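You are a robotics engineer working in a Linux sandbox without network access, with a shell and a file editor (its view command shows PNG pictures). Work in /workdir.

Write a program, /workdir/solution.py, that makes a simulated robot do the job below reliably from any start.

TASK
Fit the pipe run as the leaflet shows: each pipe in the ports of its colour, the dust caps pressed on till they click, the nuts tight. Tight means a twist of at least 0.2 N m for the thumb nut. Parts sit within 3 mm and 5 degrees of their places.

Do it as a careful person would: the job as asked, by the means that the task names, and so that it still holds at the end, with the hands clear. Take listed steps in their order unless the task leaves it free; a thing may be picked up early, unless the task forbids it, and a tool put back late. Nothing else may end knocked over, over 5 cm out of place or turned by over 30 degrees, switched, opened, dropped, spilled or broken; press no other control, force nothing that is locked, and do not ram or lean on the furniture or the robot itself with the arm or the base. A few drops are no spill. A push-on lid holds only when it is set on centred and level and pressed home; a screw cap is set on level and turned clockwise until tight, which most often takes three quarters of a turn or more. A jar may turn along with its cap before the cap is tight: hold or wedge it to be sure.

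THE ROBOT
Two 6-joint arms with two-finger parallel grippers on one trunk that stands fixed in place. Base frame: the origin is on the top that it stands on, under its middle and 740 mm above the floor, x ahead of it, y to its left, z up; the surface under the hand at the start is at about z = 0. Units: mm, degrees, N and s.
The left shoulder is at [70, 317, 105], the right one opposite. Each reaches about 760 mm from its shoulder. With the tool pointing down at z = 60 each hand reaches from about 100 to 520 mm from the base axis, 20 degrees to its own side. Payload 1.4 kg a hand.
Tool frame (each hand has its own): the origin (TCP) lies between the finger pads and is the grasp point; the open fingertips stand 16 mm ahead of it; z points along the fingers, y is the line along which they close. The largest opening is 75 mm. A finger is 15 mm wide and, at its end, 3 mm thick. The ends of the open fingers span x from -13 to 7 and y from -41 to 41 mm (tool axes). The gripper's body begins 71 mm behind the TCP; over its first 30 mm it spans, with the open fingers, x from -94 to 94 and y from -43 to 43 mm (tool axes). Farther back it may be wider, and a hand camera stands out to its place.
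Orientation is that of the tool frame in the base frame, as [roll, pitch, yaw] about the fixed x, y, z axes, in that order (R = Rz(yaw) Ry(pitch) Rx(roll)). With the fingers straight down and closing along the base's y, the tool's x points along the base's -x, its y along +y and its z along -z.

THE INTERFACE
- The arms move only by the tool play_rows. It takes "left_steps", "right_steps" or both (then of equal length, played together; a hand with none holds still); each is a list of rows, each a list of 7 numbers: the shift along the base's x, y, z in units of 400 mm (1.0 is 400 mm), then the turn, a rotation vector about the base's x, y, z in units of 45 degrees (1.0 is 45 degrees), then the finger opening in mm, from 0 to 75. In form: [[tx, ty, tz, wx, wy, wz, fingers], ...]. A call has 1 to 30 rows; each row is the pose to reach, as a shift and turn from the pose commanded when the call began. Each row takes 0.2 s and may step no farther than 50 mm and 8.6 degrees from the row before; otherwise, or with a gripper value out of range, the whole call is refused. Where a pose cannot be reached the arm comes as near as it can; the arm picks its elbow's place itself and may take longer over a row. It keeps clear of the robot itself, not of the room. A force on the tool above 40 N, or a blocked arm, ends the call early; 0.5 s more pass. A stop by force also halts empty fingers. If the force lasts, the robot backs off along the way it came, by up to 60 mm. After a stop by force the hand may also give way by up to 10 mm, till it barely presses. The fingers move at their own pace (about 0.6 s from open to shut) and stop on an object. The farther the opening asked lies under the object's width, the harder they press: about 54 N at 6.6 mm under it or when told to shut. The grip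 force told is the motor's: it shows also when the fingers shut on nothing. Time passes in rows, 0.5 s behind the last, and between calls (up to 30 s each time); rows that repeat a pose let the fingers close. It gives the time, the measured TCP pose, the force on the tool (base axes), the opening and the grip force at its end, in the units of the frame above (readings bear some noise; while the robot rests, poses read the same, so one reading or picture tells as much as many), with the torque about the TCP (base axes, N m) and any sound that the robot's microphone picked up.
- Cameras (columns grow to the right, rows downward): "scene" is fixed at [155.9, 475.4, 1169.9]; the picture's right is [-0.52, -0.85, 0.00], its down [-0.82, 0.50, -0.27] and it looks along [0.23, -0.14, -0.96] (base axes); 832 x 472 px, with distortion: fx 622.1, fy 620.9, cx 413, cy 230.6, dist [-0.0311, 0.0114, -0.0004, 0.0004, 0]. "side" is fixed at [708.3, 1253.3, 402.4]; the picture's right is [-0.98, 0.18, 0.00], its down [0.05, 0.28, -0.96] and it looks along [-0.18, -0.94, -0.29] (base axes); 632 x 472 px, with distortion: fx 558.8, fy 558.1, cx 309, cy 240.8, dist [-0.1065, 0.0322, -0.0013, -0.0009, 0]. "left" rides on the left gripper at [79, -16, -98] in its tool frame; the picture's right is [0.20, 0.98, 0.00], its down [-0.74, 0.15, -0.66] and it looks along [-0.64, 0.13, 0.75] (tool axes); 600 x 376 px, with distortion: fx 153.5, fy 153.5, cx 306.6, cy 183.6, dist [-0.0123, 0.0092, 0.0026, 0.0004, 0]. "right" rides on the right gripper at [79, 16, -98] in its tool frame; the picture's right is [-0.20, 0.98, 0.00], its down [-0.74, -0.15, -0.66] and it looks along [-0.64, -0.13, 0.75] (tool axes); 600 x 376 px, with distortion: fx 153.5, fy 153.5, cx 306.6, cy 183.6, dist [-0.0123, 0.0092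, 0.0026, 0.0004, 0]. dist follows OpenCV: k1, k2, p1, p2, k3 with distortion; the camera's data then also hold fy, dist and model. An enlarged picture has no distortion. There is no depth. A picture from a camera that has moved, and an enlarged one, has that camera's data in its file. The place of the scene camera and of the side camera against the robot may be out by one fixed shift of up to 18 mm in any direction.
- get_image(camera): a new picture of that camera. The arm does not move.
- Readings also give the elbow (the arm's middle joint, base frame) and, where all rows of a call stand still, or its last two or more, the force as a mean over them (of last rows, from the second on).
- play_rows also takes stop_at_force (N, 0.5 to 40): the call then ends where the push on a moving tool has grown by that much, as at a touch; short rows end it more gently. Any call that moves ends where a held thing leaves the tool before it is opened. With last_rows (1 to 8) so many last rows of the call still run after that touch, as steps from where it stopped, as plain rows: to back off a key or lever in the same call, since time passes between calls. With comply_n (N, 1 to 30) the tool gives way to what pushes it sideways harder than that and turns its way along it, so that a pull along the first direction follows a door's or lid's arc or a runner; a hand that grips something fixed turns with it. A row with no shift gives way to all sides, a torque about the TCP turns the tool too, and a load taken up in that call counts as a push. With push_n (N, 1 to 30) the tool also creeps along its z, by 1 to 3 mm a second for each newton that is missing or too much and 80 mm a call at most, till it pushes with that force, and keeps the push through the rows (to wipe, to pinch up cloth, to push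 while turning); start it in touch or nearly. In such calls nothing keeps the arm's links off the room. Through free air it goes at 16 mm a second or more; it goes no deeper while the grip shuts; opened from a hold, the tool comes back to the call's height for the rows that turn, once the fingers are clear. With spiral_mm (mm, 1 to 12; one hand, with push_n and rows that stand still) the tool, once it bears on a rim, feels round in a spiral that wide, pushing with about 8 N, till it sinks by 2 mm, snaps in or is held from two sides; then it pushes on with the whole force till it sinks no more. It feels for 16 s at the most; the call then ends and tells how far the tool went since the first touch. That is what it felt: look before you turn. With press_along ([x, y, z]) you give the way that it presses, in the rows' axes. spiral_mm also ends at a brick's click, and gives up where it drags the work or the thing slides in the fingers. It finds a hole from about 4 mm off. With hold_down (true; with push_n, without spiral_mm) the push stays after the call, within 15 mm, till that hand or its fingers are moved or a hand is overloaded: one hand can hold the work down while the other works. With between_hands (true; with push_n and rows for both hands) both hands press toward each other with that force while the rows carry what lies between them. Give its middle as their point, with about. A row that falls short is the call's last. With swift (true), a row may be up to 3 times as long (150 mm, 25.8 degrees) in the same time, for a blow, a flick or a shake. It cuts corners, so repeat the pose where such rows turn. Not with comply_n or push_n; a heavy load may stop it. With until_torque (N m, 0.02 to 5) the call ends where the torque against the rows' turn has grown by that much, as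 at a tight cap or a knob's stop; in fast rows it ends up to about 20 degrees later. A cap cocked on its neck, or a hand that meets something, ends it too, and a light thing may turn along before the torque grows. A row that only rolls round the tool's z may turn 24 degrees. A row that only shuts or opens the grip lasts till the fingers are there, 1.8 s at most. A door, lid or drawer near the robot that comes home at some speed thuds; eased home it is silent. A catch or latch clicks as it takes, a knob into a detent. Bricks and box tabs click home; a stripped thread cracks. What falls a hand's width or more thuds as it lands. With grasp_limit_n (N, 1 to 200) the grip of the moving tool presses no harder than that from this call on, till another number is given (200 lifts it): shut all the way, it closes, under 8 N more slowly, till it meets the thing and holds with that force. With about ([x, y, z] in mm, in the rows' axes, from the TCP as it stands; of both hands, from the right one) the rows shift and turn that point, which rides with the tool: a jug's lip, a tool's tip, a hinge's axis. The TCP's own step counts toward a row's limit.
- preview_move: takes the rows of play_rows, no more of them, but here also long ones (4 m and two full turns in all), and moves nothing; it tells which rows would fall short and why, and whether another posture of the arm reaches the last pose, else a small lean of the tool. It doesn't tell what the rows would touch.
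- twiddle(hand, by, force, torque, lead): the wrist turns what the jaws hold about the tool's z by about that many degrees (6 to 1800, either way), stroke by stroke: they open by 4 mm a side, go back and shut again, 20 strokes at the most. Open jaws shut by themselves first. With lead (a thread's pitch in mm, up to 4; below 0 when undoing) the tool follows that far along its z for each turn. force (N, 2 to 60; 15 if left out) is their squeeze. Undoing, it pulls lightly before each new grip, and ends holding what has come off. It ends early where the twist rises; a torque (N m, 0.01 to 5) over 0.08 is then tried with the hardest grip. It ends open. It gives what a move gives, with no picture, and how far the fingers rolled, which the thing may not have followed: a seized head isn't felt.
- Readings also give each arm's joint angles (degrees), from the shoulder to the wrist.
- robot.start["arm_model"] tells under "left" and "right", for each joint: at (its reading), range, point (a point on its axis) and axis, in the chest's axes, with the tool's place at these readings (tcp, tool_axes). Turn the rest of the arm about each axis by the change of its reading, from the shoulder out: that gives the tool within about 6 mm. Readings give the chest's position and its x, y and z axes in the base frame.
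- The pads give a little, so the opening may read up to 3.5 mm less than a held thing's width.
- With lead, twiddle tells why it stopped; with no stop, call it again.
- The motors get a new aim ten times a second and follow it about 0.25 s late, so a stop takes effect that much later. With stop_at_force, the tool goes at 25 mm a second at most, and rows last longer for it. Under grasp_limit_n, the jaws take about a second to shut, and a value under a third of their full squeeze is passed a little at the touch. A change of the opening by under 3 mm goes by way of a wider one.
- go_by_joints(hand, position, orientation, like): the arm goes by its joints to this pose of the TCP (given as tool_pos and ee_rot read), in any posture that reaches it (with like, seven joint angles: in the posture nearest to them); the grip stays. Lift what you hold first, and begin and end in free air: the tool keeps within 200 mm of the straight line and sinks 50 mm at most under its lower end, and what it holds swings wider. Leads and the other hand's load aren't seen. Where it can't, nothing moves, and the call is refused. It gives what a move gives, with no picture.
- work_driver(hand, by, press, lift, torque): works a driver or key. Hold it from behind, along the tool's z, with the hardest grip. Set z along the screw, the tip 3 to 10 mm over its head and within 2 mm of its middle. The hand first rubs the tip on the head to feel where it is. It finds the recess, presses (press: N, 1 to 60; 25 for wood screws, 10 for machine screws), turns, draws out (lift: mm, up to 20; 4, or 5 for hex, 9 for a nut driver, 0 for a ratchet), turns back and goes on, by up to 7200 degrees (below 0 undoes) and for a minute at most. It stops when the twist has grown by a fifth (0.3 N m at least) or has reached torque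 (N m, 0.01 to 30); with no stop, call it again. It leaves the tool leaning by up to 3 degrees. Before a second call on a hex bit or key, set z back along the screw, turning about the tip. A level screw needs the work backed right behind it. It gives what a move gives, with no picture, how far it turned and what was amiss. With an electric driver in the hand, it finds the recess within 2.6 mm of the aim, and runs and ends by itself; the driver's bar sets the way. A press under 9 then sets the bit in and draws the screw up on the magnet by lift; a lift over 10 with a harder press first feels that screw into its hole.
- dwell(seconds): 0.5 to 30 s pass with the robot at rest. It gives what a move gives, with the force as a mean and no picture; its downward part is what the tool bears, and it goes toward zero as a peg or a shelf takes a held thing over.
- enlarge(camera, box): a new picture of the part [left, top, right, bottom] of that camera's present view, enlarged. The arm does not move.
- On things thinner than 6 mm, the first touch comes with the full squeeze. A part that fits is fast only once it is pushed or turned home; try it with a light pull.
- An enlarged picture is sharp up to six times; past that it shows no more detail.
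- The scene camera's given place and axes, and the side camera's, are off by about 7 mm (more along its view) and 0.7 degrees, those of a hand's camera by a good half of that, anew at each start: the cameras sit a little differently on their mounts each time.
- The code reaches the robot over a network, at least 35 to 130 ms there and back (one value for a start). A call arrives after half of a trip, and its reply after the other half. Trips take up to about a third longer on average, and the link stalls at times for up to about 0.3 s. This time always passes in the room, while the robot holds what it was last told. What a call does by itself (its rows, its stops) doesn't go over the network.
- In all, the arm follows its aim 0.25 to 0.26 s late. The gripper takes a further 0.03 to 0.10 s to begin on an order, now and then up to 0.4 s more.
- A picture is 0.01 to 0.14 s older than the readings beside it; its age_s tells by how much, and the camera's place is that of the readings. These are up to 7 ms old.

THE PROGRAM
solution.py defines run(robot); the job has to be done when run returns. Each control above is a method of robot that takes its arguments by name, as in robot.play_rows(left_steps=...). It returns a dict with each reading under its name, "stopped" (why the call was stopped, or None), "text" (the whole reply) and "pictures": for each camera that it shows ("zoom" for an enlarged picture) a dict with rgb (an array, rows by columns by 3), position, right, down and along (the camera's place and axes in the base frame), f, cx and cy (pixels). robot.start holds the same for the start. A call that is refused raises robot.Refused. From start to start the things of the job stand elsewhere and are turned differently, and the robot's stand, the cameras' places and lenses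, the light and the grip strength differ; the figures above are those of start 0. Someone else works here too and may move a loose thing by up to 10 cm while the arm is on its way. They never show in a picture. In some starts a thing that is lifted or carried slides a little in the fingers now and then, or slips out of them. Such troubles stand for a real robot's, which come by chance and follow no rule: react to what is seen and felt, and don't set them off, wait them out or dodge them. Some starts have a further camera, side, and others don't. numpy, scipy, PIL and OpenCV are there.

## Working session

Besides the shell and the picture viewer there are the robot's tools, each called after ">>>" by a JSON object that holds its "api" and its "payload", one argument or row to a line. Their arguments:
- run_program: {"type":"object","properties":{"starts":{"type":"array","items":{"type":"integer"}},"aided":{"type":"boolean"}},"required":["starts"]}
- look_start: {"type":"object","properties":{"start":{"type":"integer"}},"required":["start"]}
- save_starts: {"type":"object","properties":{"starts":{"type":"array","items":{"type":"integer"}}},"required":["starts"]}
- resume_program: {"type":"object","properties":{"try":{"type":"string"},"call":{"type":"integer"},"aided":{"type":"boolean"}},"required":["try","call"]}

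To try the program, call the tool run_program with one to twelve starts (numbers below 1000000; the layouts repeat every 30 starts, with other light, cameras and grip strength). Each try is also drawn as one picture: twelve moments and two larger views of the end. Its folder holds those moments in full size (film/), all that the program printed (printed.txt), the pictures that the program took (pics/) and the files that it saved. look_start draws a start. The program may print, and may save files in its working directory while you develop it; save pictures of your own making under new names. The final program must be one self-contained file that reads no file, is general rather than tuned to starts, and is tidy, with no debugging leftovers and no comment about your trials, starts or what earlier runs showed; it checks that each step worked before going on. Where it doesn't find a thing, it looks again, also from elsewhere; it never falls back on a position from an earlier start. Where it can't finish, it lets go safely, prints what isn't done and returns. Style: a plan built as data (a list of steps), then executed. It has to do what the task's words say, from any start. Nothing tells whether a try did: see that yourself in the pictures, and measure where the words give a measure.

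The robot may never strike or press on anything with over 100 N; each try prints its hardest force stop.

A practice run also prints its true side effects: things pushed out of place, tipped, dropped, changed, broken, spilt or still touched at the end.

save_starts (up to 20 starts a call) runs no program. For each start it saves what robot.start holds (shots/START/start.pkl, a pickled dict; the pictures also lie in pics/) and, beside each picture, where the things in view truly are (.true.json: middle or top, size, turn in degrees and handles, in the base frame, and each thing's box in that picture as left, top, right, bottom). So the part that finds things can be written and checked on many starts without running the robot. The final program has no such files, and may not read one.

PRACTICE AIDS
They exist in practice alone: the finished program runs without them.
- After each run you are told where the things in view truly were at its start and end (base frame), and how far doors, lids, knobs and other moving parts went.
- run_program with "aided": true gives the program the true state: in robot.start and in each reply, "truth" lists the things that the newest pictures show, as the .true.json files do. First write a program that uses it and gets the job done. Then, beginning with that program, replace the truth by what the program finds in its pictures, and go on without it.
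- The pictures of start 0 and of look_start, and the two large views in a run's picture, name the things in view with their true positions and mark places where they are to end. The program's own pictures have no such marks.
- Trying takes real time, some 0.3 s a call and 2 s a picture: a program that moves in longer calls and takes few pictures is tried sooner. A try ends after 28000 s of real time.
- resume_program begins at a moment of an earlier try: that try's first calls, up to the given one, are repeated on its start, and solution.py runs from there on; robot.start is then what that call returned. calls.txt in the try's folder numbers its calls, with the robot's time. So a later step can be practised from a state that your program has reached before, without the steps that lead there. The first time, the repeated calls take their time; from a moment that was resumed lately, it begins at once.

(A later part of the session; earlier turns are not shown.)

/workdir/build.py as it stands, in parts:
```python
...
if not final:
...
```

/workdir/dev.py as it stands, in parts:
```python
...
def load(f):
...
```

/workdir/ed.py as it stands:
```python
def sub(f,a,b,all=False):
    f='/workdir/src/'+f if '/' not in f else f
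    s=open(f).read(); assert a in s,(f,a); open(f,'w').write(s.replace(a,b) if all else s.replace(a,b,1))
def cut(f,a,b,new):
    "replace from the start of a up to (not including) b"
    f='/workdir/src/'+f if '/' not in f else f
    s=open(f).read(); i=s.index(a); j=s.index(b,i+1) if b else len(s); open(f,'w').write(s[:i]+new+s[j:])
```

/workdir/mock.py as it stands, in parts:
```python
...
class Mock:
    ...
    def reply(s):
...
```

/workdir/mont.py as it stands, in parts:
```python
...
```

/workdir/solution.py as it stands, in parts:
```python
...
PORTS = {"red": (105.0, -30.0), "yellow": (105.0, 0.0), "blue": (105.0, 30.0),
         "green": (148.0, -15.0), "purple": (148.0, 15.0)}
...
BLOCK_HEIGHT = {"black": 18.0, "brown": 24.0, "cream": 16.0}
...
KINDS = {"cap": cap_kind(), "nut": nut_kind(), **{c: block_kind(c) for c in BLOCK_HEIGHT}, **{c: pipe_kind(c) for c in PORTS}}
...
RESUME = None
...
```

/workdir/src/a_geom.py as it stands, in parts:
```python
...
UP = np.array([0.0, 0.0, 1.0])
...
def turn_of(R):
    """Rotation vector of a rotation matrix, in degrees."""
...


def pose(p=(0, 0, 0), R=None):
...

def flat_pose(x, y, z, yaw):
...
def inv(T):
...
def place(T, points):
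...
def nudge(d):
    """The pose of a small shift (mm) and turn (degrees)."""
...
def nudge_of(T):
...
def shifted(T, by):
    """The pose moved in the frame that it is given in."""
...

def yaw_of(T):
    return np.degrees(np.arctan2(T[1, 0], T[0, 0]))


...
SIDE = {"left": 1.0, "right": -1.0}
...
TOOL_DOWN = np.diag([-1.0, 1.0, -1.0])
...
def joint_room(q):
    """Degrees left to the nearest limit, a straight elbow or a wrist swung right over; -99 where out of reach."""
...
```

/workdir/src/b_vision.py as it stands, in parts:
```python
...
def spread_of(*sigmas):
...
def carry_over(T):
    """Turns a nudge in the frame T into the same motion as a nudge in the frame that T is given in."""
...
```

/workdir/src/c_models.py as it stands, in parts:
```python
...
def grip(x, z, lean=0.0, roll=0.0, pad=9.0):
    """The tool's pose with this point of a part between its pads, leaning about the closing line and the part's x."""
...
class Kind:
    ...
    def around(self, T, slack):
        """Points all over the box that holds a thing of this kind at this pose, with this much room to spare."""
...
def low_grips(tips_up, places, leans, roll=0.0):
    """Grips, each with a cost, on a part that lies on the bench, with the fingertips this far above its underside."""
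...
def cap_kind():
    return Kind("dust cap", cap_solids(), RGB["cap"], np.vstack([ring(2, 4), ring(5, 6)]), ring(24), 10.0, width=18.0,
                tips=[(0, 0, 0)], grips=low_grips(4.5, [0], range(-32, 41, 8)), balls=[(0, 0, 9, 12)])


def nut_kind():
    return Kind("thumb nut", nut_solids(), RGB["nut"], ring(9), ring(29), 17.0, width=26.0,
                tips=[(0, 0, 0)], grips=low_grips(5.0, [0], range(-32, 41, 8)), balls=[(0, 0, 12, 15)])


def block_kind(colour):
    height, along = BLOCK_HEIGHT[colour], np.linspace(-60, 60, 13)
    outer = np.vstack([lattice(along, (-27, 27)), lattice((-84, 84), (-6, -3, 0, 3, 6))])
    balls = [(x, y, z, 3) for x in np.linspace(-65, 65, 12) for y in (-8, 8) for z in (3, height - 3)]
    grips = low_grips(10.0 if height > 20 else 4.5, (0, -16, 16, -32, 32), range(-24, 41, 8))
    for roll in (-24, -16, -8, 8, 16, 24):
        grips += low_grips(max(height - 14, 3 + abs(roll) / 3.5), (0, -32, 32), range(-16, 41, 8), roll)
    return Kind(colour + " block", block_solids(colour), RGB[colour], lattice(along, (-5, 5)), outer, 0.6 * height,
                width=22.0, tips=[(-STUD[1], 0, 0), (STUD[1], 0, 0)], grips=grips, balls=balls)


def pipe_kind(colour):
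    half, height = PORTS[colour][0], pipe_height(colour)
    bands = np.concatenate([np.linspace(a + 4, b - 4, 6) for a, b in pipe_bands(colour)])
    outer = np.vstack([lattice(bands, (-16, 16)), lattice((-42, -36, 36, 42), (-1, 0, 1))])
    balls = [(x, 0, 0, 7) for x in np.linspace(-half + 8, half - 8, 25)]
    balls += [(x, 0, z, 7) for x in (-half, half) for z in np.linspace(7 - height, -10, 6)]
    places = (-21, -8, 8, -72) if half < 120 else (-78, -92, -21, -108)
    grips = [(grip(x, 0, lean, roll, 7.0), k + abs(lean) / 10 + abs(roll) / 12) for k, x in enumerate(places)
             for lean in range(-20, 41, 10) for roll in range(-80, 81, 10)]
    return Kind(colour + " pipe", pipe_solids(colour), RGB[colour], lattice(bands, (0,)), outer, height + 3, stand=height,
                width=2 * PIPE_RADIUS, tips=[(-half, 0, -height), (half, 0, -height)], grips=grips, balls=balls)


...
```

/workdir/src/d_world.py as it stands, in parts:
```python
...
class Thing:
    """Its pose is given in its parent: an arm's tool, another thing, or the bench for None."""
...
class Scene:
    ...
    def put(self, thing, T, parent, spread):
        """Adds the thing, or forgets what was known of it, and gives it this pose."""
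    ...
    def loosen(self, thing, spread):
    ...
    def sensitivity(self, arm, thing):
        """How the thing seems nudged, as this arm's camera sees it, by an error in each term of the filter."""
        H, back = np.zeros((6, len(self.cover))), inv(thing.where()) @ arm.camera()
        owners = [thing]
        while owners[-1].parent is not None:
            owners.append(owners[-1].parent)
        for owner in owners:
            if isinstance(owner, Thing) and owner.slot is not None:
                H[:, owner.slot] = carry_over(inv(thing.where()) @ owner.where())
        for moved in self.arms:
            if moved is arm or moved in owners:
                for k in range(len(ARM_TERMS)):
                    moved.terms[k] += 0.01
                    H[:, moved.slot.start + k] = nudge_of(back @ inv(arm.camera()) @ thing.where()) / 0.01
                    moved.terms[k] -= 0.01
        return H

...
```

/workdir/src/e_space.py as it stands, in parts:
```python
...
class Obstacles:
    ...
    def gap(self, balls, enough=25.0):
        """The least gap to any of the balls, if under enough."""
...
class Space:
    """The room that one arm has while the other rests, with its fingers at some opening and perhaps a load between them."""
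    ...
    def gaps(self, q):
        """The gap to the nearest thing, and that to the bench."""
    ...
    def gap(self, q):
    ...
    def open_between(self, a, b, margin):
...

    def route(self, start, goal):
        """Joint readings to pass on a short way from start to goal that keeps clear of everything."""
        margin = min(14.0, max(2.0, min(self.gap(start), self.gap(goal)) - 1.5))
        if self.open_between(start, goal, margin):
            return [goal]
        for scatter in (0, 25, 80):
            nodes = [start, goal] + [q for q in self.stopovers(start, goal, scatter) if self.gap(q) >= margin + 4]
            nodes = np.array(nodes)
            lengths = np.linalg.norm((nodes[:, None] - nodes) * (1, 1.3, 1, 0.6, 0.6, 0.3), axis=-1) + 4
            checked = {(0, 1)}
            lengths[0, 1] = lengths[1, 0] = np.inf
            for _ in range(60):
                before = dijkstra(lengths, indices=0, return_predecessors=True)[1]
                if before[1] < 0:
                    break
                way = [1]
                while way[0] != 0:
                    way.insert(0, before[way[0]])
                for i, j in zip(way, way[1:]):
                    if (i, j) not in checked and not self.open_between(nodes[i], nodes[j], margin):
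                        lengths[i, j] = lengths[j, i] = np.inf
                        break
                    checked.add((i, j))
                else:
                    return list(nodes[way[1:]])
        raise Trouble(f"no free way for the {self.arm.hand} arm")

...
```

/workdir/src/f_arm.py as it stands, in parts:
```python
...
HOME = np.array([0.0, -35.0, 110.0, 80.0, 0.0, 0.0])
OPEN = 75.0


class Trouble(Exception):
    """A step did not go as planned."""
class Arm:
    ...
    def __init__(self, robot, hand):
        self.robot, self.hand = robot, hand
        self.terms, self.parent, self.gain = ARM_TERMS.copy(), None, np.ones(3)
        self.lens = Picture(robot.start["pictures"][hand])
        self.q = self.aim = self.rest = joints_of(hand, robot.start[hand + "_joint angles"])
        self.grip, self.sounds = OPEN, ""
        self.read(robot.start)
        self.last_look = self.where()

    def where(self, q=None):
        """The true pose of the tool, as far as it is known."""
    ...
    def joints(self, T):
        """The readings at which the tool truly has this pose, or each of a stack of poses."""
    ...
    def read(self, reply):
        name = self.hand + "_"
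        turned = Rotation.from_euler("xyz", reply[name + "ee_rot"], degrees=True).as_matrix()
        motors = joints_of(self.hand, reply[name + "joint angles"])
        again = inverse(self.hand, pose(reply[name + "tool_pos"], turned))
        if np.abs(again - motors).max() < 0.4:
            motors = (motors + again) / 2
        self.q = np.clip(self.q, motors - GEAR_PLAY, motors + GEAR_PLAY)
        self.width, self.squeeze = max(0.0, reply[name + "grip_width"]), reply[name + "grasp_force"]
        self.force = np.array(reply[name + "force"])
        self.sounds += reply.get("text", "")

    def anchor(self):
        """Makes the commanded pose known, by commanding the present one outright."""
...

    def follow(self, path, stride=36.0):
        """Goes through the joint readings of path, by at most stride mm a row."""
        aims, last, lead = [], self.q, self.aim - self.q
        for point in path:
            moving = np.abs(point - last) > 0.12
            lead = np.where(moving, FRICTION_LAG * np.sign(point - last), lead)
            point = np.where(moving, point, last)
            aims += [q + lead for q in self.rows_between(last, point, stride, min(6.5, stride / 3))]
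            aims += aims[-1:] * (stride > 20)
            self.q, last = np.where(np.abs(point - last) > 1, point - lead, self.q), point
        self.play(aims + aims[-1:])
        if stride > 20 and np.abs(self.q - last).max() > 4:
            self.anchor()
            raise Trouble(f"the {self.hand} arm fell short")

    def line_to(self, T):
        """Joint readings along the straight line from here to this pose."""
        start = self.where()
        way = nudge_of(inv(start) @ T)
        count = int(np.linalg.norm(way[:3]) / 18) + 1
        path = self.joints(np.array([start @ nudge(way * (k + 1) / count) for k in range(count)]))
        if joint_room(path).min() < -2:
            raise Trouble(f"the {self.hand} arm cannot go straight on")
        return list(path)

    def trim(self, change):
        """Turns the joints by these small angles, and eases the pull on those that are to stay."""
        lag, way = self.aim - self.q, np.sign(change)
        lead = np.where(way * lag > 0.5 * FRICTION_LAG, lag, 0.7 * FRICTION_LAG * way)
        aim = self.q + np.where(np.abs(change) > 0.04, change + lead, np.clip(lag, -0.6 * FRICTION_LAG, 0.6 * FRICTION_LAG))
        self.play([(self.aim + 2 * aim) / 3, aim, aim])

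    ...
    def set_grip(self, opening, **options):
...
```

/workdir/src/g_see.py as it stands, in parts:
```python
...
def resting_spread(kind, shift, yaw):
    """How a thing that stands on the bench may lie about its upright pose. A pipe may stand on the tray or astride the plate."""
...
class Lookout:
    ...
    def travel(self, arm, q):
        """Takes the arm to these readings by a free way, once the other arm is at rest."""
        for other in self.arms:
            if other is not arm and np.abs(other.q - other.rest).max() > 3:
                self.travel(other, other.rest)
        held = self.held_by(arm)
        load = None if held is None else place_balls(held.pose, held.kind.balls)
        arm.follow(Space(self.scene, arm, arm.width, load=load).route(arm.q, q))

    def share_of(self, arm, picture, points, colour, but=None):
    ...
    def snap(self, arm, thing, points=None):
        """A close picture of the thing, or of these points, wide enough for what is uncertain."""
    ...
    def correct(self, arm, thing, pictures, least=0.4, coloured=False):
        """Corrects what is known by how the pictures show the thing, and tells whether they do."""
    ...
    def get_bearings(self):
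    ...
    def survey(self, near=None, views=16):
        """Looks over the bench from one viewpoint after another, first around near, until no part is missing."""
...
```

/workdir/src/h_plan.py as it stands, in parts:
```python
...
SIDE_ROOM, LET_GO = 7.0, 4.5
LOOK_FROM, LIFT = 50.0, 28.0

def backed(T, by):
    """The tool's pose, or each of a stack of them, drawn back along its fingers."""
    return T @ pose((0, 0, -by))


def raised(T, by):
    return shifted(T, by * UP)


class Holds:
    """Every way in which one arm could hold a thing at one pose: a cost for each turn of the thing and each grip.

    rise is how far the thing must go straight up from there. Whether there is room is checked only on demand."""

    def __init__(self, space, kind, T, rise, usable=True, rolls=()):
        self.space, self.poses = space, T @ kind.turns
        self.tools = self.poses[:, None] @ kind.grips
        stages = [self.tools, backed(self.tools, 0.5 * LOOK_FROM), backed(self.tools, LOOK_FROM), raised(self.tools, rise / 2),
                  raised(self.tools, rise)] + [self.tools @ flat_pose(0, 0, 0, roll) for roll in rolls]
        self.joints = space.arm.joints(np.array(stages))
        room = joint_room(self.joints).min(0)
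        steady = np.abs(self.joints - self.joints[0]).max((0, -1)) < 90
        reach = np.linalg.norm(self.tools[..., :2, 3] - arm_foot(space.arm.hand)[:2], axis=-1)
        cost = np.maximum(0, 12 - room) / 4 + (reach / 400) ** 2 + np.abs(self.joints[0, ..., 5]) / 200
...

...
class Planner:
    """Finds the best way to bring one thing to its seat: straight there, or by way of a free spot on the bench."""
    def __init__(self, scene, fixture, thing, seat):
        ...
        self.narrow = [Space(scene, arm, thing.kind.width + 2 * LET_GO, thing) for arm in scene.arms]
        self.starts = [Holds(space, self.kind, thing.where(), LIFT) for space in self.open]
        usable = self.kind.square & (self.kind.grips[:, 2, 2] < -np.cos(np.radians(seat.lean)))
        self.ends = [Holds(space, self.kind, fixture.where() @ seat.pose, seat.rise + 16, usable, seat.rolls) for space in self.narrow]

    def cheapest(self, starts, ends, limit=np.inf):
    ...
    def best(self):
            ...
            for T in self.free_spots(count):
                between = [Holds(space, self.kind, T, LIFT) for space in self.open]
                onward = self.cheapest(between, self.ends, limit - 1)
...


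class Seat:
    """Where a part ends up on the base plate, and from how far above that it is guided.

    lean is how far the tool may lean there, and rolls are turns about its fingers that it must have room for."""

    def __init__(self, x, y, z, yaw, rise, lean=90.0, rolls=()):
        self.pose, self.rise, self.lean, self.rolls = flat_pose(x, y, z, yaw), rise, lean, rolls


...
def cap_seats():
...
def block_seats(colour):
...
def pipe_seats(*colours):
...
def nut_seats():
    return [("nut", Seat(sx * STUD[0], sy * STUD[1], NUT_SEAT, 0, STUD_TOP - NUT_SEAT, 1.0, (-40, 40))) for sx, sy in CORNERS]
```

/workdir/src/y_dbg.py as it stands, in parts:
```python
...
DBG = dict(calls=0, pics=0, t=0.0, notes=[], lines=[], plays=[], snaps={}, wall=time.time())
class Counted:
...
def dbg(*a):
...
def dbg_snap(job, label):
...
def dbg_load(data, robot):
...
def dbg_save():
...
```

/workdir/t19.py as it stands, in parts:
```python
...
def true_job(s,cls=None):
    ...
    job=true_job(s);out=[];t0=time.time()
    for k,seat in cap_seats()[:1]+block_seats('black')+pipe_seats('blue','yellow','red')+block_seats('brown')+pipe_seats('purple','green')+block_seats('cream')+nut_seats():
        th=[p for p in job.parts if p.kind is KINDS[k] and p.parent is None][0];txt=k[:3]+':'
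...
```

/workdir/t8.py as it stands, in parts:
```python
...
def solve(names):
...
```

```bash
cd /workdir && python3 - <<'E'
import pickle
st=pickle.load(open('shots/2/start.pkl','rb'))
m=st['arm_model']['left'];print(m.keys() if isinstance(m,dict) else m)
for j in m['joints'] if 'joints' in m else m: print(j if not isinstance(j,dict) else (j['at'],j['range']))
E
python3 - <<'E'
from ed import *
f='h_plan.py'
sub(f,'''        stages = [self.tools, backed(self.tools, 0.5 * LOOK_FROM), backed(self.tools, LOOK_FROM), raised(self.tools, rise / 2),
                  raised(self.tools, rise)] + [self.tools @ flat_pose(0, 0, 0, roll) for roll in rolls]
''','''        stages = [self.tools, backed(self.tools, back / 2), backed(self.tools, back), raised(self.tools, rise / 2),
                  raised(self.tools, rise)] + [self.poses[:, None] @ flat_pose(0, 0, 0, roll) @ kind.grips for roll in rolls]
''')
sub(f,"T, rise, usable=True, rolls=()):","T, rise=LIFT, back=LOOK_FROM, usable=True, rolls=()):")
sub(f,"rise is how far the thing must go straight up from there. Whether there is room is checked only on demand.","The hand must be able to go up by rise, to draw back by back and to turn the thing by rolls.\n    Whether there is room for that is checked only on demand.")
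sub(f,"thing.where(), LIFT)","thing.where())")
sub(f,"self.kind, T, LIFT)","self.kind, T)")
sub(f,'''        usable = self.kind.square & (self.kind.grips[:, 2, 2] < -np.cos(np.radians(seat.lean)))
        self.ends = [Holds(space, self.kind, fixture.where() @ seat.pose, seat.rise + 16, usable, seat.rolls) for space in self.narrow]
''','''        goal = fixture.where() @ seat.pose
        self.ends = [Holds(space, self.kind, goal, seat.rise + 14, LIFT, self.kind.square, seat.rolls) for space in self.narrow]
''')
sub(f,'''    """Where a part ends up on the base plate, and from how far above that it is guided.

    lean is how far the tool may lean there, and rolls are turns about its fingers that it must have room for."""

    def __init__(self, x, y, z, yaw, rise, lean=90.0, rolls=()):
        self.pose, self.rise, self.lean, self.rolls = flat_pose(x, y, z, yaw), rise, lean, rolls
''','''    """Where a part ends up on the base plate, from how far above that it is guided, and what turns it needs room for."""

    def __init__(self, x, y, z, yaw, rise, rolls=()):
        self.pose, self.rise, self.rolls = flat_pose(x, y, z, yaw), rise, rolls
''')
sub(f,"1.0, (-40, 40)","(-30, -60)")
E
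cat > t20.py <<'E'
from t19 import *
for s,k,seat in ((10,*block_seats('black')[1]),(11,*pipe_seats('red')[0]),(0,*pipe_seats('blue')[0]),(1,*block_seats('brown')[1])):
    job=true_job(s)
    for th in [p for p in job.parts if p.kind is KINDS[k]]:
        P=Planner(job.scene,job.fixture,th,seat);print(s,k,th.pose[:3,3],yaw_of(th.pose).round(),'ik ok',[np.isfinite(h.cost).sum() for h in P.starts+P.ends])
        for h in P.starts:
            idx=np.argwhere(np.isfinite(h.cost));g=[(min(min(h.space.gaps(q)) for q in h.joints[:,a,b]),a,b) for a,b in idx[::3]]
            if g: m=max(g);print('  best gap',m[0].round(1),[np.round(h.space.gaps(q),1) for q in h.joints[:,m[1],m[2]]],turn_of(th.kind.grips[m[2]][:3,:3]@TOOL_DOWN))
E
timeout 300 python3 t20.py; python3 mont.py v/a.png 2 0.9 shots/{10,11,1}/pics/*scene.png runs/009_start0/film/*1*.png
```

```text
dict_keys(['at', 'range', 'point', 'axis', 'slides', 'tcp', 'tool_axes'])
at
range
point
axis
slides
tcp
tool_axes
10 black [ 154. -432.    0.] -10.0 ik ok [np.int64(0), np.int64(269), np.int64(0), np.int64(22)]
  best gap 4.0 [array([9.2, 4. ]), array([25. , 26.8]), array([25. , 49.7]), array([21.2, 18. ]), array([25., 32.])] [ 0. 24.  0.]
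10 black [ 496. -735.    0.] 151.0 ik ok [np.int64(0), np.int64(0), np.int64(0), np.int64(22)]
11 red [331. 858.  39.] 22.0 ik ok [np.int64(108), np.int64(0), np.int64(411), np.int64(12)]
  best gap -0.1 [array([-0.1, 22.9]), array([ 9.6, 45. ]), array([17.8, 67.1]), array([10.7, 36.9]), array([21.3, 50.9])] [ 19.8  -19.8   -3.49]
0 blue [707. 506.  43.] -45.0 ik ok [np.int64(168), np.int64(0), np.int64(196), np.int64(1)]
  best gap -2.8 [array([-2.8, 24.1]), array([ 3.9, 42.1]), array([11.2, 60.1]), array([ 9.2, 38.1]), array([21. , 52.1])] [ 39.59 -19.18  -6.98]
1 brown [ 135. -180.    0.] 3.0 ik ok [np.int64(143), np.int64(313), np.int64(20), np.int64(0)]
  best gap 3.8 [array([25. ,  3.8]), array([25. , 24.2]), array([25. , 44.5]), array([25. , 17.8]), array([22.8, 31.8])] [-15.58  31.79  -4.47]
  best gap 9.5 [array([25. ,  9.5]), array([25. , 30.7]), array([25. , 51.9]), array([25. , 23.5]), array([25. , 37.5])] [ 0. 32.  0.]
1 brown [419. 230.   0.] -91.0 ik ok [np.int64(270), np.int64(0), np.int64(20), np.int64(0)]
  best gap 2.5 [array([2.5, 3.8]), array([12.2, 25.7]), array([17.8, 47.7]), array([11.6, 17.8]), array([11.6, 31.8])] [15.76 23.84  3.35]
```

```bash
cd /workdir && python3 - <<'E'
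import pickle
st=pickle.load(open('shots/2/start.pkl','rb'))
m=st['arm_model']['left'];print(m['range'],m['at'])
from ed import *
f='c_models.py'
sub(f,'''    grips = low_grips(10.0 if height > 20 else 4.5, (0, -16, 16, -32, 32), range(-24, 41, 8))
    for roll in (-24, -16, -8, 8, 16, 24):
        grips += low_grips(max(height - 14, 3 + abs(roll) / 3.5), (0, -32, 32), range(-16, 41, 8), roll)
''','''    grips = low_grips(10.0 if height > 20 else 4.5, (0, -16, 16, -32, 32), range(-32, 41, 4))
    for roll in (-24, -16, -8, -1, 1, 8, 16, 24):
        grips += low_grips(max(height - 14, 4 + abs(roll) / 4), (0, -28, 28, -56, 56), range(-32, 41, 8), roll)
''')
sub(f,'''    places = (-21, -8, 8, -72) if half < 120 else (-78, -92, -21, -108)
    grips = [(grip(x, 0, lean, roll, 7.0), k + abs(lean) / 10 + abs(roll) / 12) for k, x in enumerate(places)
             for lean in range(-20, 41, 10) for roll in range(-80, 81, 10)]
''','''    places = (-21, -8, -66, 8, -82) if half < 120 else (-78, -92, -21, -108, -124)
    grips = [(grip(x, 0, lean, roll, 7.0), k + abs(lean) / 10 + abs(roll) / 12) for k, x in enumerate(places)
             for lean in range(-32, 41, 8) for roll in range(-80, 81, 8)]
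''')
sub(f,"range(-32, 41, 8)), balls=[(0, 0, 9","range(-32, 41, 4)), balls=[(0, 0, 9")
sub(f,"range(-32, 41, 8)), balls=[(0, 0, 12","range(-32, 41, 4)), balls=[(0, 0, 12")
E
sed -i "s/pipe_seats('blue','yellow','red')/pipe_seats('yellow','blue','red')/" t19.py
(timeout 550 python3 t19.py 0 1 2 3 4 5 6 7 8 9 > /tmp/p.txt 2>&1 &) ; timeout 550 python3 t19.py 10 11 12 13 14 15 16 17 18 19; sleep 30; cat /tmp/p.txt
```

```text
[[-148.0, 173.0], [-88.0, 118.0], [0.0, 0.0], [2.0, 175.0], [-88.0, 88.0], [2.0, 178.0], [-118.0, 118.0]] [0.52, 24.85, 0.0, 78.4, 77.03, 89.47, 0.77]
10 10s cap:r5 bla:r2 bla:r11(0,-32) yel:l8(0,-32) blu:r5 red:r8(0,-24) bro:r3 bro:r3 pur:l5(0,-24) gre:l5(0,-24) cre:r4 cre:r4 nut:r4 nut:r4 nut:r4 nut:r5(0,-20)
11 11s cap:l3 bla:l3 bla:l5(0,-12) yel:l6 blu:l5 red:l15(8,-32) bro:l3 bro:l4 pur:l7 gre:l9(24,0) cre:l4 cre:l6(0,-16) nut:l5(0,-12) nut:l5 nut:l9(0,-32) nut:l6
12 19s cap:l5 bla:r2>l4 bla:l6(0,-12) yel:l3 blu:l3 red:l5(0,-16) bro:r1>l4 bro:l6(0,-20) pur:l2 gre:l2 cre:l4 cre:r2>l4 nut:r1>l4 nut:r9(0,-32) nut:r3>l3 nut:l4
13 10s cap:l7 bla:l3 bla:l5(0,-12) yel:l2 blu:l3 red:l8(0,-24) bro:l4(0,-12) bro:r4(0,-12)>l3 pur:l2 gre:l2 cre:r1>l4 cre:r10(0,20) nut:l5(0,-12) nut:r8(0,-32) nut:r1>l3 nut:r7(0,-20)
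14 16s cap:r5 bla:r6 bla:r4 yel:l5(0,-16) blu:l5(-40,0)>r3 red:l5 bro:r4(0,-12) bro:r4 pur:l3(0,-16) gre:l3 cre:r5 cre:r6(0,-16) nut:r5(0,-12) nut:r5 nut:r3 nut:r3
15 8s cap:l8(0,-16) bla:l2 bla:r1>l3 yel:l6 blu:l5(16,0) red:l4 bro:l3 bro:l6(0,-20) pur:l4 gre:l4 cre:l5 cre:r2>l4 nut:l4 nut:l8(0,-32) nut:l7(0,12) nut:l4
16 17s cap:r1>l3 bla:l5 bla:r6(0,-20) yel:l5 blu:l3 red:l3 bro:r9(0,20) bro:r6(0,-20) pur:l2 gre:l2 cre:r10(0,-32) cre:r7(0,-20) nut:r3>l4 nut:r6(0,-20) nut:l5(0,-12) nut:r4(0,-12)
17 14s cap:l3 bla:r11(0,16) bla:r14(1,-32)>l4(0,-12) yel:l2 blu:l3 red:l3 bro:r5>l3 bro:r5(0,-20) pur:l2 gre:l2 cre:r9(0,-32) cre:r5(0,-20) nut:l8(0,-28) nut:l6(0,-12) nut:r6(0,-20) nut:r5(0,-12)
18 14s cap:r3 bla:r6 bla:r5 yel:r5 blu:r3 red:l9(0,-24) bro:r3 bro:r13(-16,24)>r3 pur:l5(0,-24) gre:l5(0,-24) cre:r4 cre:r4 nut:r5(0,-12) nut:r4 nut:r3 nut:r5(0,-12)
19 13s cap:r2>l3 bla:l8(0,-12) bla:r6(0,-20) yel:l2 blu:l3 red:l3 bro:l4 bro:r6(0,-24) pur:l2 gre:l2 cre:l9(0,-28) cre:r6(0,-20) nut:r8(0,-32) nut:r6(0,-16) nut:r7(0,-20) nut:r4(0,-12)
0 20s cap:l4>l9(0,-32) bla:l13 bla:l6(0,-16) yel:l13(23,-32) blu:l9(48,-8)>l4 red:l10(-32,0) bro:l6(0,-28) bro:l5(0,-16) pur:l10(64,-7)>l2 gre:l12(72,-14)>l3 cre:l9 cre:l6(0,-12) nut:l7(0,-24) nut:l8(0,-24) nut:l6(0,-16) nut:l3
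1 13s cap:l11(0,-32) bla:l3 bla:l3 yel:l2 blu:l3 red:l4 bro:r1>l3 bro:l18(16,16)>l3 pur:l4 gre:l4 cre:l4 cre:l5 nut:l6 nut:r2>l4 nut:l5(0,-16) nut:l13(0,-32)
2 8s cap:r7(0,-16) bla:r3 bla:r3 yel:r9 blu:r5 red:r5 bro:r3 bro:r12(16,8)>r3 pur:l5(0,-24) gre:l5(0,-24) cre:r4 cre:r4 nut:r6(0,-16) nut:r8(0,-32) nut:r3 nut:r4(0,-12)
3 9s cap:r4 bla:r3 bla:r3 yel:r5 blu:r5 red:l9(0,-24) bro:r3 bro:r4 pur:l5(0,-24) gre:l5(0,-24) cre:r4 cre:r7(0,-28) nut:r7(0,-20) nut:r5(0,-12) nut:r7(0,12) nut:r3
4 9s cap:r10(0,-24) bla:r6 bla:r4 yel:l6 blu:l3 red:l3 bro:r5(0,-20) bro:r4(0,-12) pur:l2 gre:l2 cre:r7(0,-12) cre:r6 nut:l5(0,-12) nut:r7 nut:r4(0,-12) nut:r4
5 11s cap:r8(0,-24) bla:l6(0,-16) bla:r4 yel:l3 blu:l3 red:l8(0,-24) bro:r5(0,-20) bro:r4(0,-12) pur:l2 gre:l2 cre:r6(0,-12) cre:r5 nut:r6(0,-16) nut:r3(0,16)>r4(0,-12) nut:r4(0,-12) nut:r4(0,-12)
6 13s cap:r3>l3 bla:l4 bla:r7(0,-28) yel:l4 blu:l7 red:l3 bro:r2>l3 bro:r7(0,-28) pur:l2 gre:l2 cre:l7(0,-24) cre:r8(0,-28) nut:l4 nut:r7(0,-24) nut:r10(0,-32) nut:r5(0,-16)
7 28s cap:l8(0,-24) bla:l3 bla:l5 yel:l3 blu:l3 red:l6(8,-16) bro:r2>l3 bro:l5(0,-12) pur:l4 gre:l4 cre:l4 cre:l6(0,-20) nut:FAIL nut:l4 nut:r1>l3 nut:l5(0,-16)
8 13s cap:l8(0,-24) bla:l6(0,-20) bla:r6(0,-20) yel:l2 blu:l3 red:l3 bro:r8(0,20) bro:r6(0,-20) pur:l2 gre:l2 cre:r10(0,-32) cre:r6(0,-20) nut:r8(0,-32) nut:r7(0,32)>r6(0,-20) nut:r6(0,-20) nut:r4(0,-12)
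9 30s cap:r1>l3 bla:r2>l3 bla:r8(0,-28) yel:l2 blu:l12(-8,-24) red:l3 bro:r1>l4 bro:r8(0,-28) pur:l2 gre:l2 cre:l4 cre:r7(0,-28) nut:r2>l4 nut:l7(0,-28) nut:l6(0,-16) nut:r6(0,-20)
```

```bash
cd /workdir && python3 - <<'E'
from ed import *
cut('h_plan.py','def backed','class Holds','')
sub('a_geom.py','def yaw_of','''def backed(T, by):
    """The tool's pose, or each of a stack of them, drawn back along its fingers."""
    return T @ pose((0, 0, -by))


def raised(T, by):
    return shifted(T, by * UP)


def yaw_of''')
sub('e_space.py','''    def route(self, start, goal):''','''    def gate(self, q):
        """Readings a little above or behind q at which the arm has room all round, or as much as can be had."""
        T, first = self.arm.where(q), self.gap(q)
        best, most = q, first
        for by in (12, 25, 45, 70):
            for other in self.arm.joints(np.array([raised(T, by), backed(T, by)])):
                if most < 16 and self.gap(other) > most + 2 and self.open_between(q, other, first - 1):
                    best, most = other, self.gap(other)
        return best

    def route(self, start, goal):''')
sub('g_see.py','''        arm.follow(Space(self.scene, arm, arm.width, load=load).route(arm.q, q))
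''','''        space = Space(self.scene, arm, arm.width, load=load)
        out, into = space.gate(arm.q), space.gate(q)
        way = space.route(out, into)
        if out is not arm.q:
            arm.follow([out], SLOW)
        arm.follow(way)
        if into is not q:
            arm.follow([q], SLOW)
''')
sub('f_arm.py','OPEN = 75.0\n','OPEN = 75.0\nFAST, SLOW, CREEP = 36.0, 14.0, 6.0\n')
sub('f_arm.py','stride=36.0','stride=FAST')
cut('f_arm.py','    def line_to','    def trim','''    def glide(self, *poses, stride=SLOW):
        """Takes the tool along straight lines through these poses."""
        stops = []
        for start, end in zip((self.where(),) + poses, poses):
            way = nudge_of(inv(start) @ end)
            count = int(np.linalg.norm(way[:3]) / 18) + 1
            stops += [start @ nudge(way * (k + 1) / count) for k in range(count)]
        path = self.joints(np.array(stops))
        if joint_room(path).min() < -3:
            raise Trouble(f"the {self.hand} arm cannot go straight on")
        self.follow(list(path), stride)

''')
sub('f_arm.py','''        self.sounds += reply.get("text", "")
''','''        self.heard = reply.get("text", "")
''')
sub('f_arm.py','''        self.grip, self.sounds = OPEN, ""
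''','''        self.grip = OPEN
''')
E
cat > src/i_skills.py <<'E'


# ---------------------------------------------------------------- handling the parts

class Lost(Trouble):
    """A thing is not where it was believed to be."""


class Fitter(Lookout):
    """Picks the parts up and fits them."""

    def pick_up(self, thing, carry):
        arm, kind = carry.arm, thing.kind

        def grasp():
            return thing.where() @ carry.turn @ carry.grip

        arm.set_grip(kind.width + 2 * SIDE_ROOM)
        self.travel(arm, arm.joints(backed(grasp(), LOOK_FROM)))
        for _ in range(3):
            self.scene.loosen(thing, resting_spread(kind, 3, 1.5) * (1, 1, 0.1, 0.3, 0.1, 1))
            if not self.correct(arm, thing, [self.snap(arm, thing)], coloured=True):
                raise Lost(f"the {kind.name} is not where it was")
            if np.linalg.norm(backed(grasp(), LOOK_FROM)[:3, 3] - arm.where()[:3, 3]) < 6:
                break
            arm.glide(backed(grasp(), LOOK_FROM))
        arm.glide(backed(grasp(), 30), backed(grasp(), 1), stride=10)
        for _ in range(3):
            miss = nudge_of(inv(arm.where()) @ grasp())
            dbg("grasp miss", miss)  #dbg
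            if np.linalg.norm(miss[:3] * (0.7, 0.7, 1)) < 1.2:
                break
            arm.trim(0.8 * (arm.joints(grasp()) - arm.q))
        off = nudge_of(inv(arm.where()) @ grasp()) * (1, 0, 1, kind.stand > 0, 1, 0)
        arm.set_grip(0)
        dbg("closed", arm.width, arm.squeeze, "off", off)  #dbg
        if abs(arm.width - kind.width + 1) > 3.5:
            arm.set_grip(kind.width + 2 * SIDE_ROOM)
            arm.glide(backed(arm.where(), LOOK_FROM))
            raise Lost(f"the fingers missed the {kind.name}")
        held = nudge(off) @ inv(carry.grip)
        to_part = carry_over(inv(held))
        spread = to_part @ spread_of(1.0, 0.3, 0.8, 0.5, 1.2, 0.5) @ to_part.T + spread_of(0, 0, 0, 2.5 * (kind.stand > 0), 0, 0)
        self.scene.put(thing, held, arm, spread)
        arm.glide(raised(arm.where(), LIFT), stride=CREEP)

    def misses(self, arm, thing, goal, q=None):
        """How far each tip of the held thing lies from where it is to end, in the goal's axes."""
        tips = thing.kind.tips
        return place(inv(self.fixture.where() @ goal) @ arm.where(q) @ thing.pose, tips) - tips

    def tool_at(self, thing, goal, height):
        return raised(self.fixture.where() @ goal, height) @ inv(thing.pose)

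    def aim(self, arm, thing, goal, height):
        """Looks at the held thing and at its seat, which lies about this far beneath it."""
        at = self.fixture.where() @ goal
        wide = self.snap(arm, self.fixture, np.vstack([thing.kind.around(at, 45), thing.kind.around(thing.where(), 5)]))
        close = self.snap(arm, thing)
        seen = self.correct(arm, thing, [close], 0.3)
        return self.correct(arm, self.fixture, [wide], 0.3) and seen

    def step_to(self, arm, thing, goal, height):
        """One small move toward having the tips this far above their ends, made with the joints that are best at it."""
        miss = self.misses(arm, thing, goal)
        rates = np.stack([(self.misses(arm, thing, goal, arm.q + 0.1 * joint) - miss) / 0.1 for joint in np.eye(6)], -1)
        weight = np.array([1.0, 1.0, 0.5])
        A, b = (rates * weight[:, None]).reshape(-1, 6), ((height * UP - miss) * weight).ravel()
        cost = np.diag([30, 0.3, 4, 0.3, 0.3, 0.1]) ** 2
        change = np.linalg.solve(A.T @ A + cost, A.T @ b)
        arm.trim(change)
        now = self.misses(arm, thing, goal)
        dbg("step", height, "change", change, "miss", now.ravel(), "lag", arm.aim - arm.q, "F", arm.force, arm.heard[-60:] if "ound" in arm.heard else "")  #dbg
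        return now

    def seat(self, thing, carry, seat):
        arm, kind = carry.arm, thing.kind
        goal = inv(self.fixture.where()) @ carry.goal
        self.travel(arm, arm.joints(self.tool_at(thing, goal, seat.rise + 14)))
        self.aim(arm, thing, goal, seat.rise + 14)
        arm.glide(self.tool_at(thing, goal, seat.rise + 5), stride=CREEP)
        self.aim(arm, thing, goal, seat.rise + 5)
        dbg("hover", self.misses(arm, thing, goal).ravel())  #dbg
        for _ in range(5):
            miss = self.step_to(arm, thing, goal, seat.rise + 2.5)
            if np.abs(miss[:, :2]).max() < 0.3:
                break
        self.aim(arm, thing, goal, seat.rise + 2.5)
        dbg("hover", self.misses(arm, thing, goal).ravel())  #dbg
        for _ in range(10):
            miss = self.step_to(arm, thing, goal, miss[:, 2].mean() - 2)
            if miss[:, 2].max() < seat.rise - 4:
                break
        self.snap(arm, thing)
        if miss[:, 2].max() > seat.rise - 3:
            raise Trouble(f"the {kind.name} does not go in")
        if miss[:, 2].mean() > 6:
            arm.glide(self.tool_at(thing, goal, 3), stride=CREEP)
        for _ in range(14):
            before = self.misses(arm, thing, goal)[:, 2].mean()
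            miss = self.step_to(arm, thing, goal, before - 3)
            if "click" in arm.heard or arm.force[2] > (28 if kind.round else 10):
                break
        self.snap(arm, thing)
        self.scene.put(thing, goal, self.fixture, spread_of(0.5, 0.5, 0.7, 0.3, 0.3, 0.3))
        arm.trim(np.zeros(6))
        arm.set_grip(kind.width + 2 * LET_GO)
        arm.glide(backed(arm.where(), LIFT))
        self.correct(arm, thing, [self.snap(arm, thing)])

    def set_down(self, thing, carry):
        arm, kind = carry.arm, thing.kind
        self.travel(arm, arm.joints(raised(carry.goal, LIFT) @ inv(thing.pose)))
        self.correct(arm, thing, [self.snap(arm, thing)], 0.3)
        arm.glide(raised(carry.goal, LIFT - 10) @ inv(thing.pose), raised(carry.goal, -2) @ inv(thing.pose), stride=CREEP)
        T = thing.where()
        dbg("set down", nudge_of(inv(carry.goal) @ T))  #dbg
        self.scene.put(thing, flat_pose(*T[:2, 3], kind.stand, yaw_of(T)), None, resting_spread(kind, 2, 1))
        arm.set_grip(kind.width + 2 * SIDE_ROOM)
        arm.glide(backed(arm.where(), LOOK_FROM))

    def fit(self, key, seat):
        for _ in range(3):
            things = [p for p in self.parts if p.kind is KINDS[key] and p.parent is None]
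            plans = []
            for thing in things:
                try:
                    plans.append((thing, *Planner(self.scene, self.fixture, thing, seat).best()))
                except Trouble:
                    pass
                if plans and plans[-1][2]:
                    break
            thing, carry, final = plans[-1]
            dbg("carry", carry.arm.hand, turn_of(carry.grip[:3, :3] @ TOOL_DOWN), carry.grip[:3, 3])  #dbg
            self.pick_up(thing, carry)
            if final:
                return self.seat(thing, carry, seat)
            self.set_down(thing, carry)
E
cat > e6.py <<'E'

def run(robot):
    robot=Counted(robot)
    try:
        if RESUME: job=dbg_load(RESUME,robot)
        else:
            job=Fitter(robot);job.parts=[Thing(KINDS[k],np.eye(4)) for k in ['cap']*4+['nut']*4+list(BLOCK_HEIGHT)*2+list(PORTS)]
            job.get_bearings();job.survey();job.todo=cap_seats()[:2]+block_seats('black')+pipe_seats('red','yellow')
        while job.todo:
            dbg_snap(job,job.todo[0][0]);job.fit(*job.todo.pop(0))
    except Exception: print(traceback.format_exc()[-500:])
    print(DBG['t'],DBG['pics'],time.time()-DBG['wall'])
    dbg_save()
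E
python3 build.py e6.py; cat > t21.py <<'E'
# dry run of the skills with the kinematic mock and vision switched off
from t19 import *
for s in map(int,sys.argv[1:]):
    job=true_job(s,Fitter);m=job.arms[0].robot._robot
    for a in job.arms: m.q[a.hand]=a.q.copy();a.anchor()
    job.correct=lambda *a,**k:True
    pr=m.play_rows
    def play_rows(**k):
        r=pr(**k)
        for h in SIDE:
            if r[h+'_grip_width']==0: r[h+'_grip_width']=job.cur.width-1
        return r
    m.play_rows=play_rows
    for k,seat in cap_seats()[:1]+block_seats('black')+pipe_seats('red'):
        job.cur=KINDS[k];job.fit(k,seat)
    os.chdir('/tmp');dbg_snap(job,'x');j=dbg_load(list(DBG['snaps'].values())[-1][1],None)
    print('\n'.join(DBG['lines'][:22]),m.t,m.n)
E
timeout 200 python3 t21.py 2 | cut -c1-200
```

```text
1762 linesTraceback (most recent call last):
  File "/workdir/t21.py", line 16, in <module>
    os.chdir('/tmp');dbg_snap(job,'x');j=dbg_load(list(DBG['snaps'].values())[-1][1],None)
                     ~~~~~~~~^^^^^^^^^
  File "/workdir/src/y_dbg.py", line 63, in dbg_snap
    b = io.BytesIO(); Saver(b, 2).dump(job)
                      ~~~~~~~~~~~~~~~~^^^^^
_pickle.PicklingError: Can't pickle <function <lambda> at 0x7f7d0a0937e0>: attribute lookup <lambda> on __main__ failed
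```

```bash
cd /workdir && sed -i "s/    os.chdir('\/tmp');/    del job.correct,job.cur;os.chdir('\/tmp');/" t21.py && timeout 200 python3 t21.py 2 | cut -c1-220; wc -l src/*
```

```text
[2 0s] plan dust cap direct right 6.70 relay None
[2 0s] carry right [  0. -16.   0.] [-2.48  0.   21.81]
[6 7s] grasp miss [-0.4  -0.26  0.51 -0.04 -0.05 -0.04]
[7 9s] closed 17.00 0 off [-0.4  -0.    0.51 -0.   -0.05 -0.  ]
[15 18s] hover [-0.41 -0.94 16.66]
[16 20s] step 14.80 change [ 0.    0.3   0.   -0.14  0.2  -0.43] miss [-0.1  -0.15 14.77] lag [ 0.32  0.77  0.52 -0.76  0.85 -0.82] F [0 0 0] 
[18 20s] hover [-0.1  -0.15 14.77]
[19 21s] step 12.77 change [ 0.    0.32  0.   -0.09  0.04 -0.08] miss [-0.2  -0.06 12.69] lag [ 0.32  0.75  0.53 -0.8   0.51 -0.8 ] F [0 0 0] 
[20 22s] step 10.69 change [ 0.    0.32  0.   -0.11  0.02 -0.03] miss [ 0.02 -0.05 10.78] lag [ 0.31  0.76  0.53 -0.8   0.51 -0.51] F [0 0 0] 
[21 23s] step 8.78 change [ 0.    0.32  0.   -0.06  0.02 -0.03] miss [ 0.28 -0.09  9.  ] lag [ 0.31  0.79  0.53 -0.74  0.51 -0.51] F [0 0 0] 
[22 24s] step 7.00 change [ 0.    0.31  0.   -0.01  0.02 -0.04] miss [-0.02 -0.06  7.05] lag [ 0.31  0.79  0.52 -0.46  0.5  -0.55] F [0 0 0] 
[25 27s] step -0.20 change [ 0.    0.48  0.   -0.18  0.19 -0.41] miss [ 0.22 -0.8   1.32] lag [ 0.32  0.8   0.57 -0.74  0.79 -0.81] F [0 0 0] 
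[26 28s] step -1.68 change [ 0.    0.47  0.   -0.07  0.16 -0.36] miss [ 0.07 -0.24 -1.73] lag [ 0.32  0.78  0.57 -0.71  0.87 -0.78] F [0 0 0] 
[27 29s] step -4.73 change [ 0.    0.47  0.   -0.11  0.06 -0.11] miss [-0.17  0.07 -4.87] lag [ 0.32  0.75  0.58 -0.75  0.85 -0.79] F [0 0 0] 
[28 30s] step -7.87 change [ 0.    0.48  0.   -0.17 -0.    0.02] miss [-0.12  0.03 -7.88] lag [ 0.32  0.75  0.57 -0.77  0.51 -0.51] F [0 0 0] 
[29 32s] step -10.88 change [ 0.    0.48  0.   -0.16  0.01 -0.  ] miss [  0.16   0.04 -10.54] lag [ 0.31  0.79  0.57 -0.75  0.51 -0.5 ] F [0 0 0] 
[30 33s] step -13.54 change [ 0.    0.47  0.   -0.11 -0.    0.01] miss [ -0.16   0.13 -13.71] lag [ 0.31  0.76  0.57 -0.78  0.48 -0.5 ] F [0 0 0] 
[31 34s] step -16.71 change [-0.    0.48  0.   -0.18 -0.01  0.05] miss [  0.02   0.08 -16.77] lag [ 0.31  0.74  0.58 -0.77  0.48  0.64] F [0 0 0] 
[32 35s] step -19.77 change [-0.    0.47  0.   -0.15 -0.01  0.03] miss [ -0.07   0.05 -19.74] lag [ 0.31  0.74  0.57 -0.79  0.48  0.51] F [0 0 0] 
[33 36s] step -22.74 change [ 0.    0.47  0.   -0.17  0.    0.01] miss [  0.14   0.   -22.46] lag [ 0.31  0.78  0.57 -0.77  0.48  0.51] F [0 0 0] 
[34 38s] step -25.46 change [ 0.    0.47  0.   -0.13  0.01 -0.01] miss [  0.01  -0.03 -25.42] lag [ 0.31  0.78  0.57 -0.76  0.48  0.51] F [0 0 0] 
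[35 39s] step -28.42 change [ 0.    0.47  0.   -0.16  0.01 -0.02] miss [  0.05  -0.07 -28.46] lag [ 0.31  0.78  0.56 -0.73  0.48  0.51] F [0 0 0]  207.1999999999977 139
  162 src/a_geom.py
  387 src/b_vision.py
  222 src/c_models.py
  118 src/d_world.py
  123 src/e_space.py
  158 src/f_arm.py
  225 src/g_see.py
  130 src/h_plan.py
  138 src/i_skills.py
   84 src/y_dbg.py
 1747 total
```

>>> {"api": "run_program", "payload": {
  "starts": [2,5]
}}

```text
start 2: the program ran to its end; ended at 395 s after 307 calls; force stops 0; side effects: none; picture: runs/010_start2/film.png
truly, at the start (base frame, mm): red banded pipe middle [342.0, 95.0, 27.0], turned 0.0 degrees; yellow banded pipe middle [343.0, -41.0, 23.0], turned 174.0 degrees; blue banded pipe middle [342.0, 58.0, 27.0], turned 0.0 degrees; green banded pipe middle [342.0, 169.0, 39.0], turned 0.0 degrees; purple banded pipe middle [342.0, 132.0, 39.0], turned 0.0 degrees; black clamp block middle [204.0, -662.0, 9.0], turned -88.0 degrees; black clamp block middle [416.0, -499.0, 9.0], turned -28.0 degrees; brown clamp block middle [218.0, -466.0, 12.0], turned 45.0 degrees; brown clamp block middle [544.0, -615.0, 12.0], turned -39.0 degrees; cream clamp block middle [140.0, -561.0, 8.0], turned -99.0 degrees; cream clamp block middle [312.0, -510.0, 8.0], turned -8.0 degrees; thumb nut middle [454.0, -640.0, 10.0], turned 44.0 degrees; thumb nut middle [416.0, -760.0, 10.0], turned 134.0 degrees; thumb nut middle [322.0, -639.0, 10.0], turned -77.0 degrees; thumb nut middle [432.0, -325.0, 10.0], turned 32.0 degrees; dust cap middle [384.0, -704.0, 9.0], turned 5.0 degrees
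truly, at the end (base frame, mm): red banded pipe middle [278.0, -220.0, 43.0], turned 90.0 degrees; yellow banded pipe middle [307.0, -220.0, 43.0], turned -90.0 degrees; blue banded pipe middle [342.0, 58.0, 27.0], turned 0.0 degrees; green banded pipe middle [342.0, 169.0, 39.0], turned 0.0 degrees; purple banded pipe middle [342.0, 132.0, 39.0], turned 0.0 degrees; black clamp block middle [308.0, -175.0, 49.0], turned -90.0 degrees; black clamp block middle [308.0, -264.0, 49.0], turned 90.0 degrees; brown clamp block middle [218.0, -466.0, 12.0], turned 45.0 degrees; brown clamp block middle [544.0, -615.0, 12.0], turned -39.0 degrees; cream clamp block middle [140.0, -561.0, 8.0], turned -99.0 degrees; cream clamp block middle [298.0, -537.0, 8.0], turned -8.0 degrees; thumb nut middle [454.0, -640.0, 10.0], turned 44.0 degrees; thumb nut middle [416.0, -760.0, 10.0], turned 134.0 degrees; thumb nut middle [322.0, -639.0, 10.0], turned -77.0 degrees; thumb nut middle [432.0, -325.0, 10.0], turned 32.0 degrees; dust cap middle [368.0, -368.0, 43.0], turned 48.0 degrees
394.6 102 589.3107433319092

start 5: the program ran to its end; ended at 195 s after 106 calls; force stops 0; side effects: none; picture: runs/010_start5/film.png
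truly, at the start (base frame, mm): red banded pipe middle [326.0, 159.0, 24.0], turned -12.0 degrees; yellow banded pipe middle [342.0, 221.0, 27.0], turned 0.0 degrees; blue banded pipe middle [342.0, 258.0, 27.0], turned 0.0 degrees; green banded pipe middle [342.0, 369.0, 39.0], turned 0.0 degrees; purple banded pipe middle [342.0, 332.0, 39.0], turned 0.0 degrees; black clamp block middle [435.0, -21.0, 9.0], turned -174.0 degrees; black clamp block middle [423.0, -248.0, 9.0], turned -90.0 degrees; brown clamp block middle [318.0, -349.0, 12.0], turned 171.0 degrees; brown clamp block middle [449.0, -292.0, 12.0], turned -85.0 degrees; cream clamp block middle [154.0, -490.0, 8.0], turned 28.0 degrees; cream clamp block middle [72.0, -131.0, 8.0], turned -60.0 degrees; thumb nut middle [443.0, -161.0, 10.0], turned 71.0 degrees; thumb nut middle [122.0, -232.0, 10.0], turned -27.0 degrees; thumb nut middle [245.0, -254.0, 10.0], turned -93.0 degrees; thumb nut middle [525.0, -395.0, 10.0], turned -108.0 degrees; dust cap middle [444.0, -208.0, 9.0], turned -123.0 degrees
truly, at the end (base frame, mm): red banded pipe middle [326.0, 159.0, 24.0], turned -12.0 degrees; yellow banded pipe middle [342.0, 221.0, 27.0], turned 0.0 degrees; blue banded pipe middle [342.0, 258.0, 27.0], turned 0.0 degrees; green banded pipe middle [342.0, 369.0, 39.0], turned 0.0 degrees; purple banded pipe middle [342.0, 332.0, 39.0], turned 0.0 degrees; black clamp block middle [435.0, -21.0, 9.0], turned -174.0 degrees; black clamp block middle [423.0, -248.0, 9.0], turned -90.0 degrees; brown clamp block middle [318.0, -349.0, 12.0], turned 171.0 degrees; brown clamp block middle [449.0, -292.0, 12.0], turned -85.0 degrees; cream clamp block middle [154.0, -490.0, 8.0], turned 28.0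 degrees; cream clamp block middle [72.0, -131.0, 8.0], turned -60.0 degrees; thumb nut middle [443.0, -161.0, 10.0], turned 71.0 degrees; thumb nut middle [122.0, -232.0, 10.0], turned -27.0 degrees; thumb nut middle [245.0, -254.0, 10.0], turned -93.0 degrees; thumb nut middle [525.0, -395.0, 10.0], turned -108.0 degrees; dust cap middle [444.0, -208.0, 9.0], turned -123.0 degrees
Traceback (most recent call last):
  File "solution.py", line 1759, in run
    dbg_snap(job,job.todo[0][0]);job.fit(*job.todo.pop(0))
                                 ~~~~~~~^^^^^^^^^^^^^^^^^^
  File "solution.py", line 1660, in fit
    self.pick_up(thing, carry)
    ~~~~~~~~~~~~^^^^^^^^^^^^^^
  File "solution.py", line 1548, in pick_up
    raise Lost(f"the {kind.name} is not where it was")
<run_path>.Lost: the dust cap is not where it was

194.4 61 226.23968529701233
```

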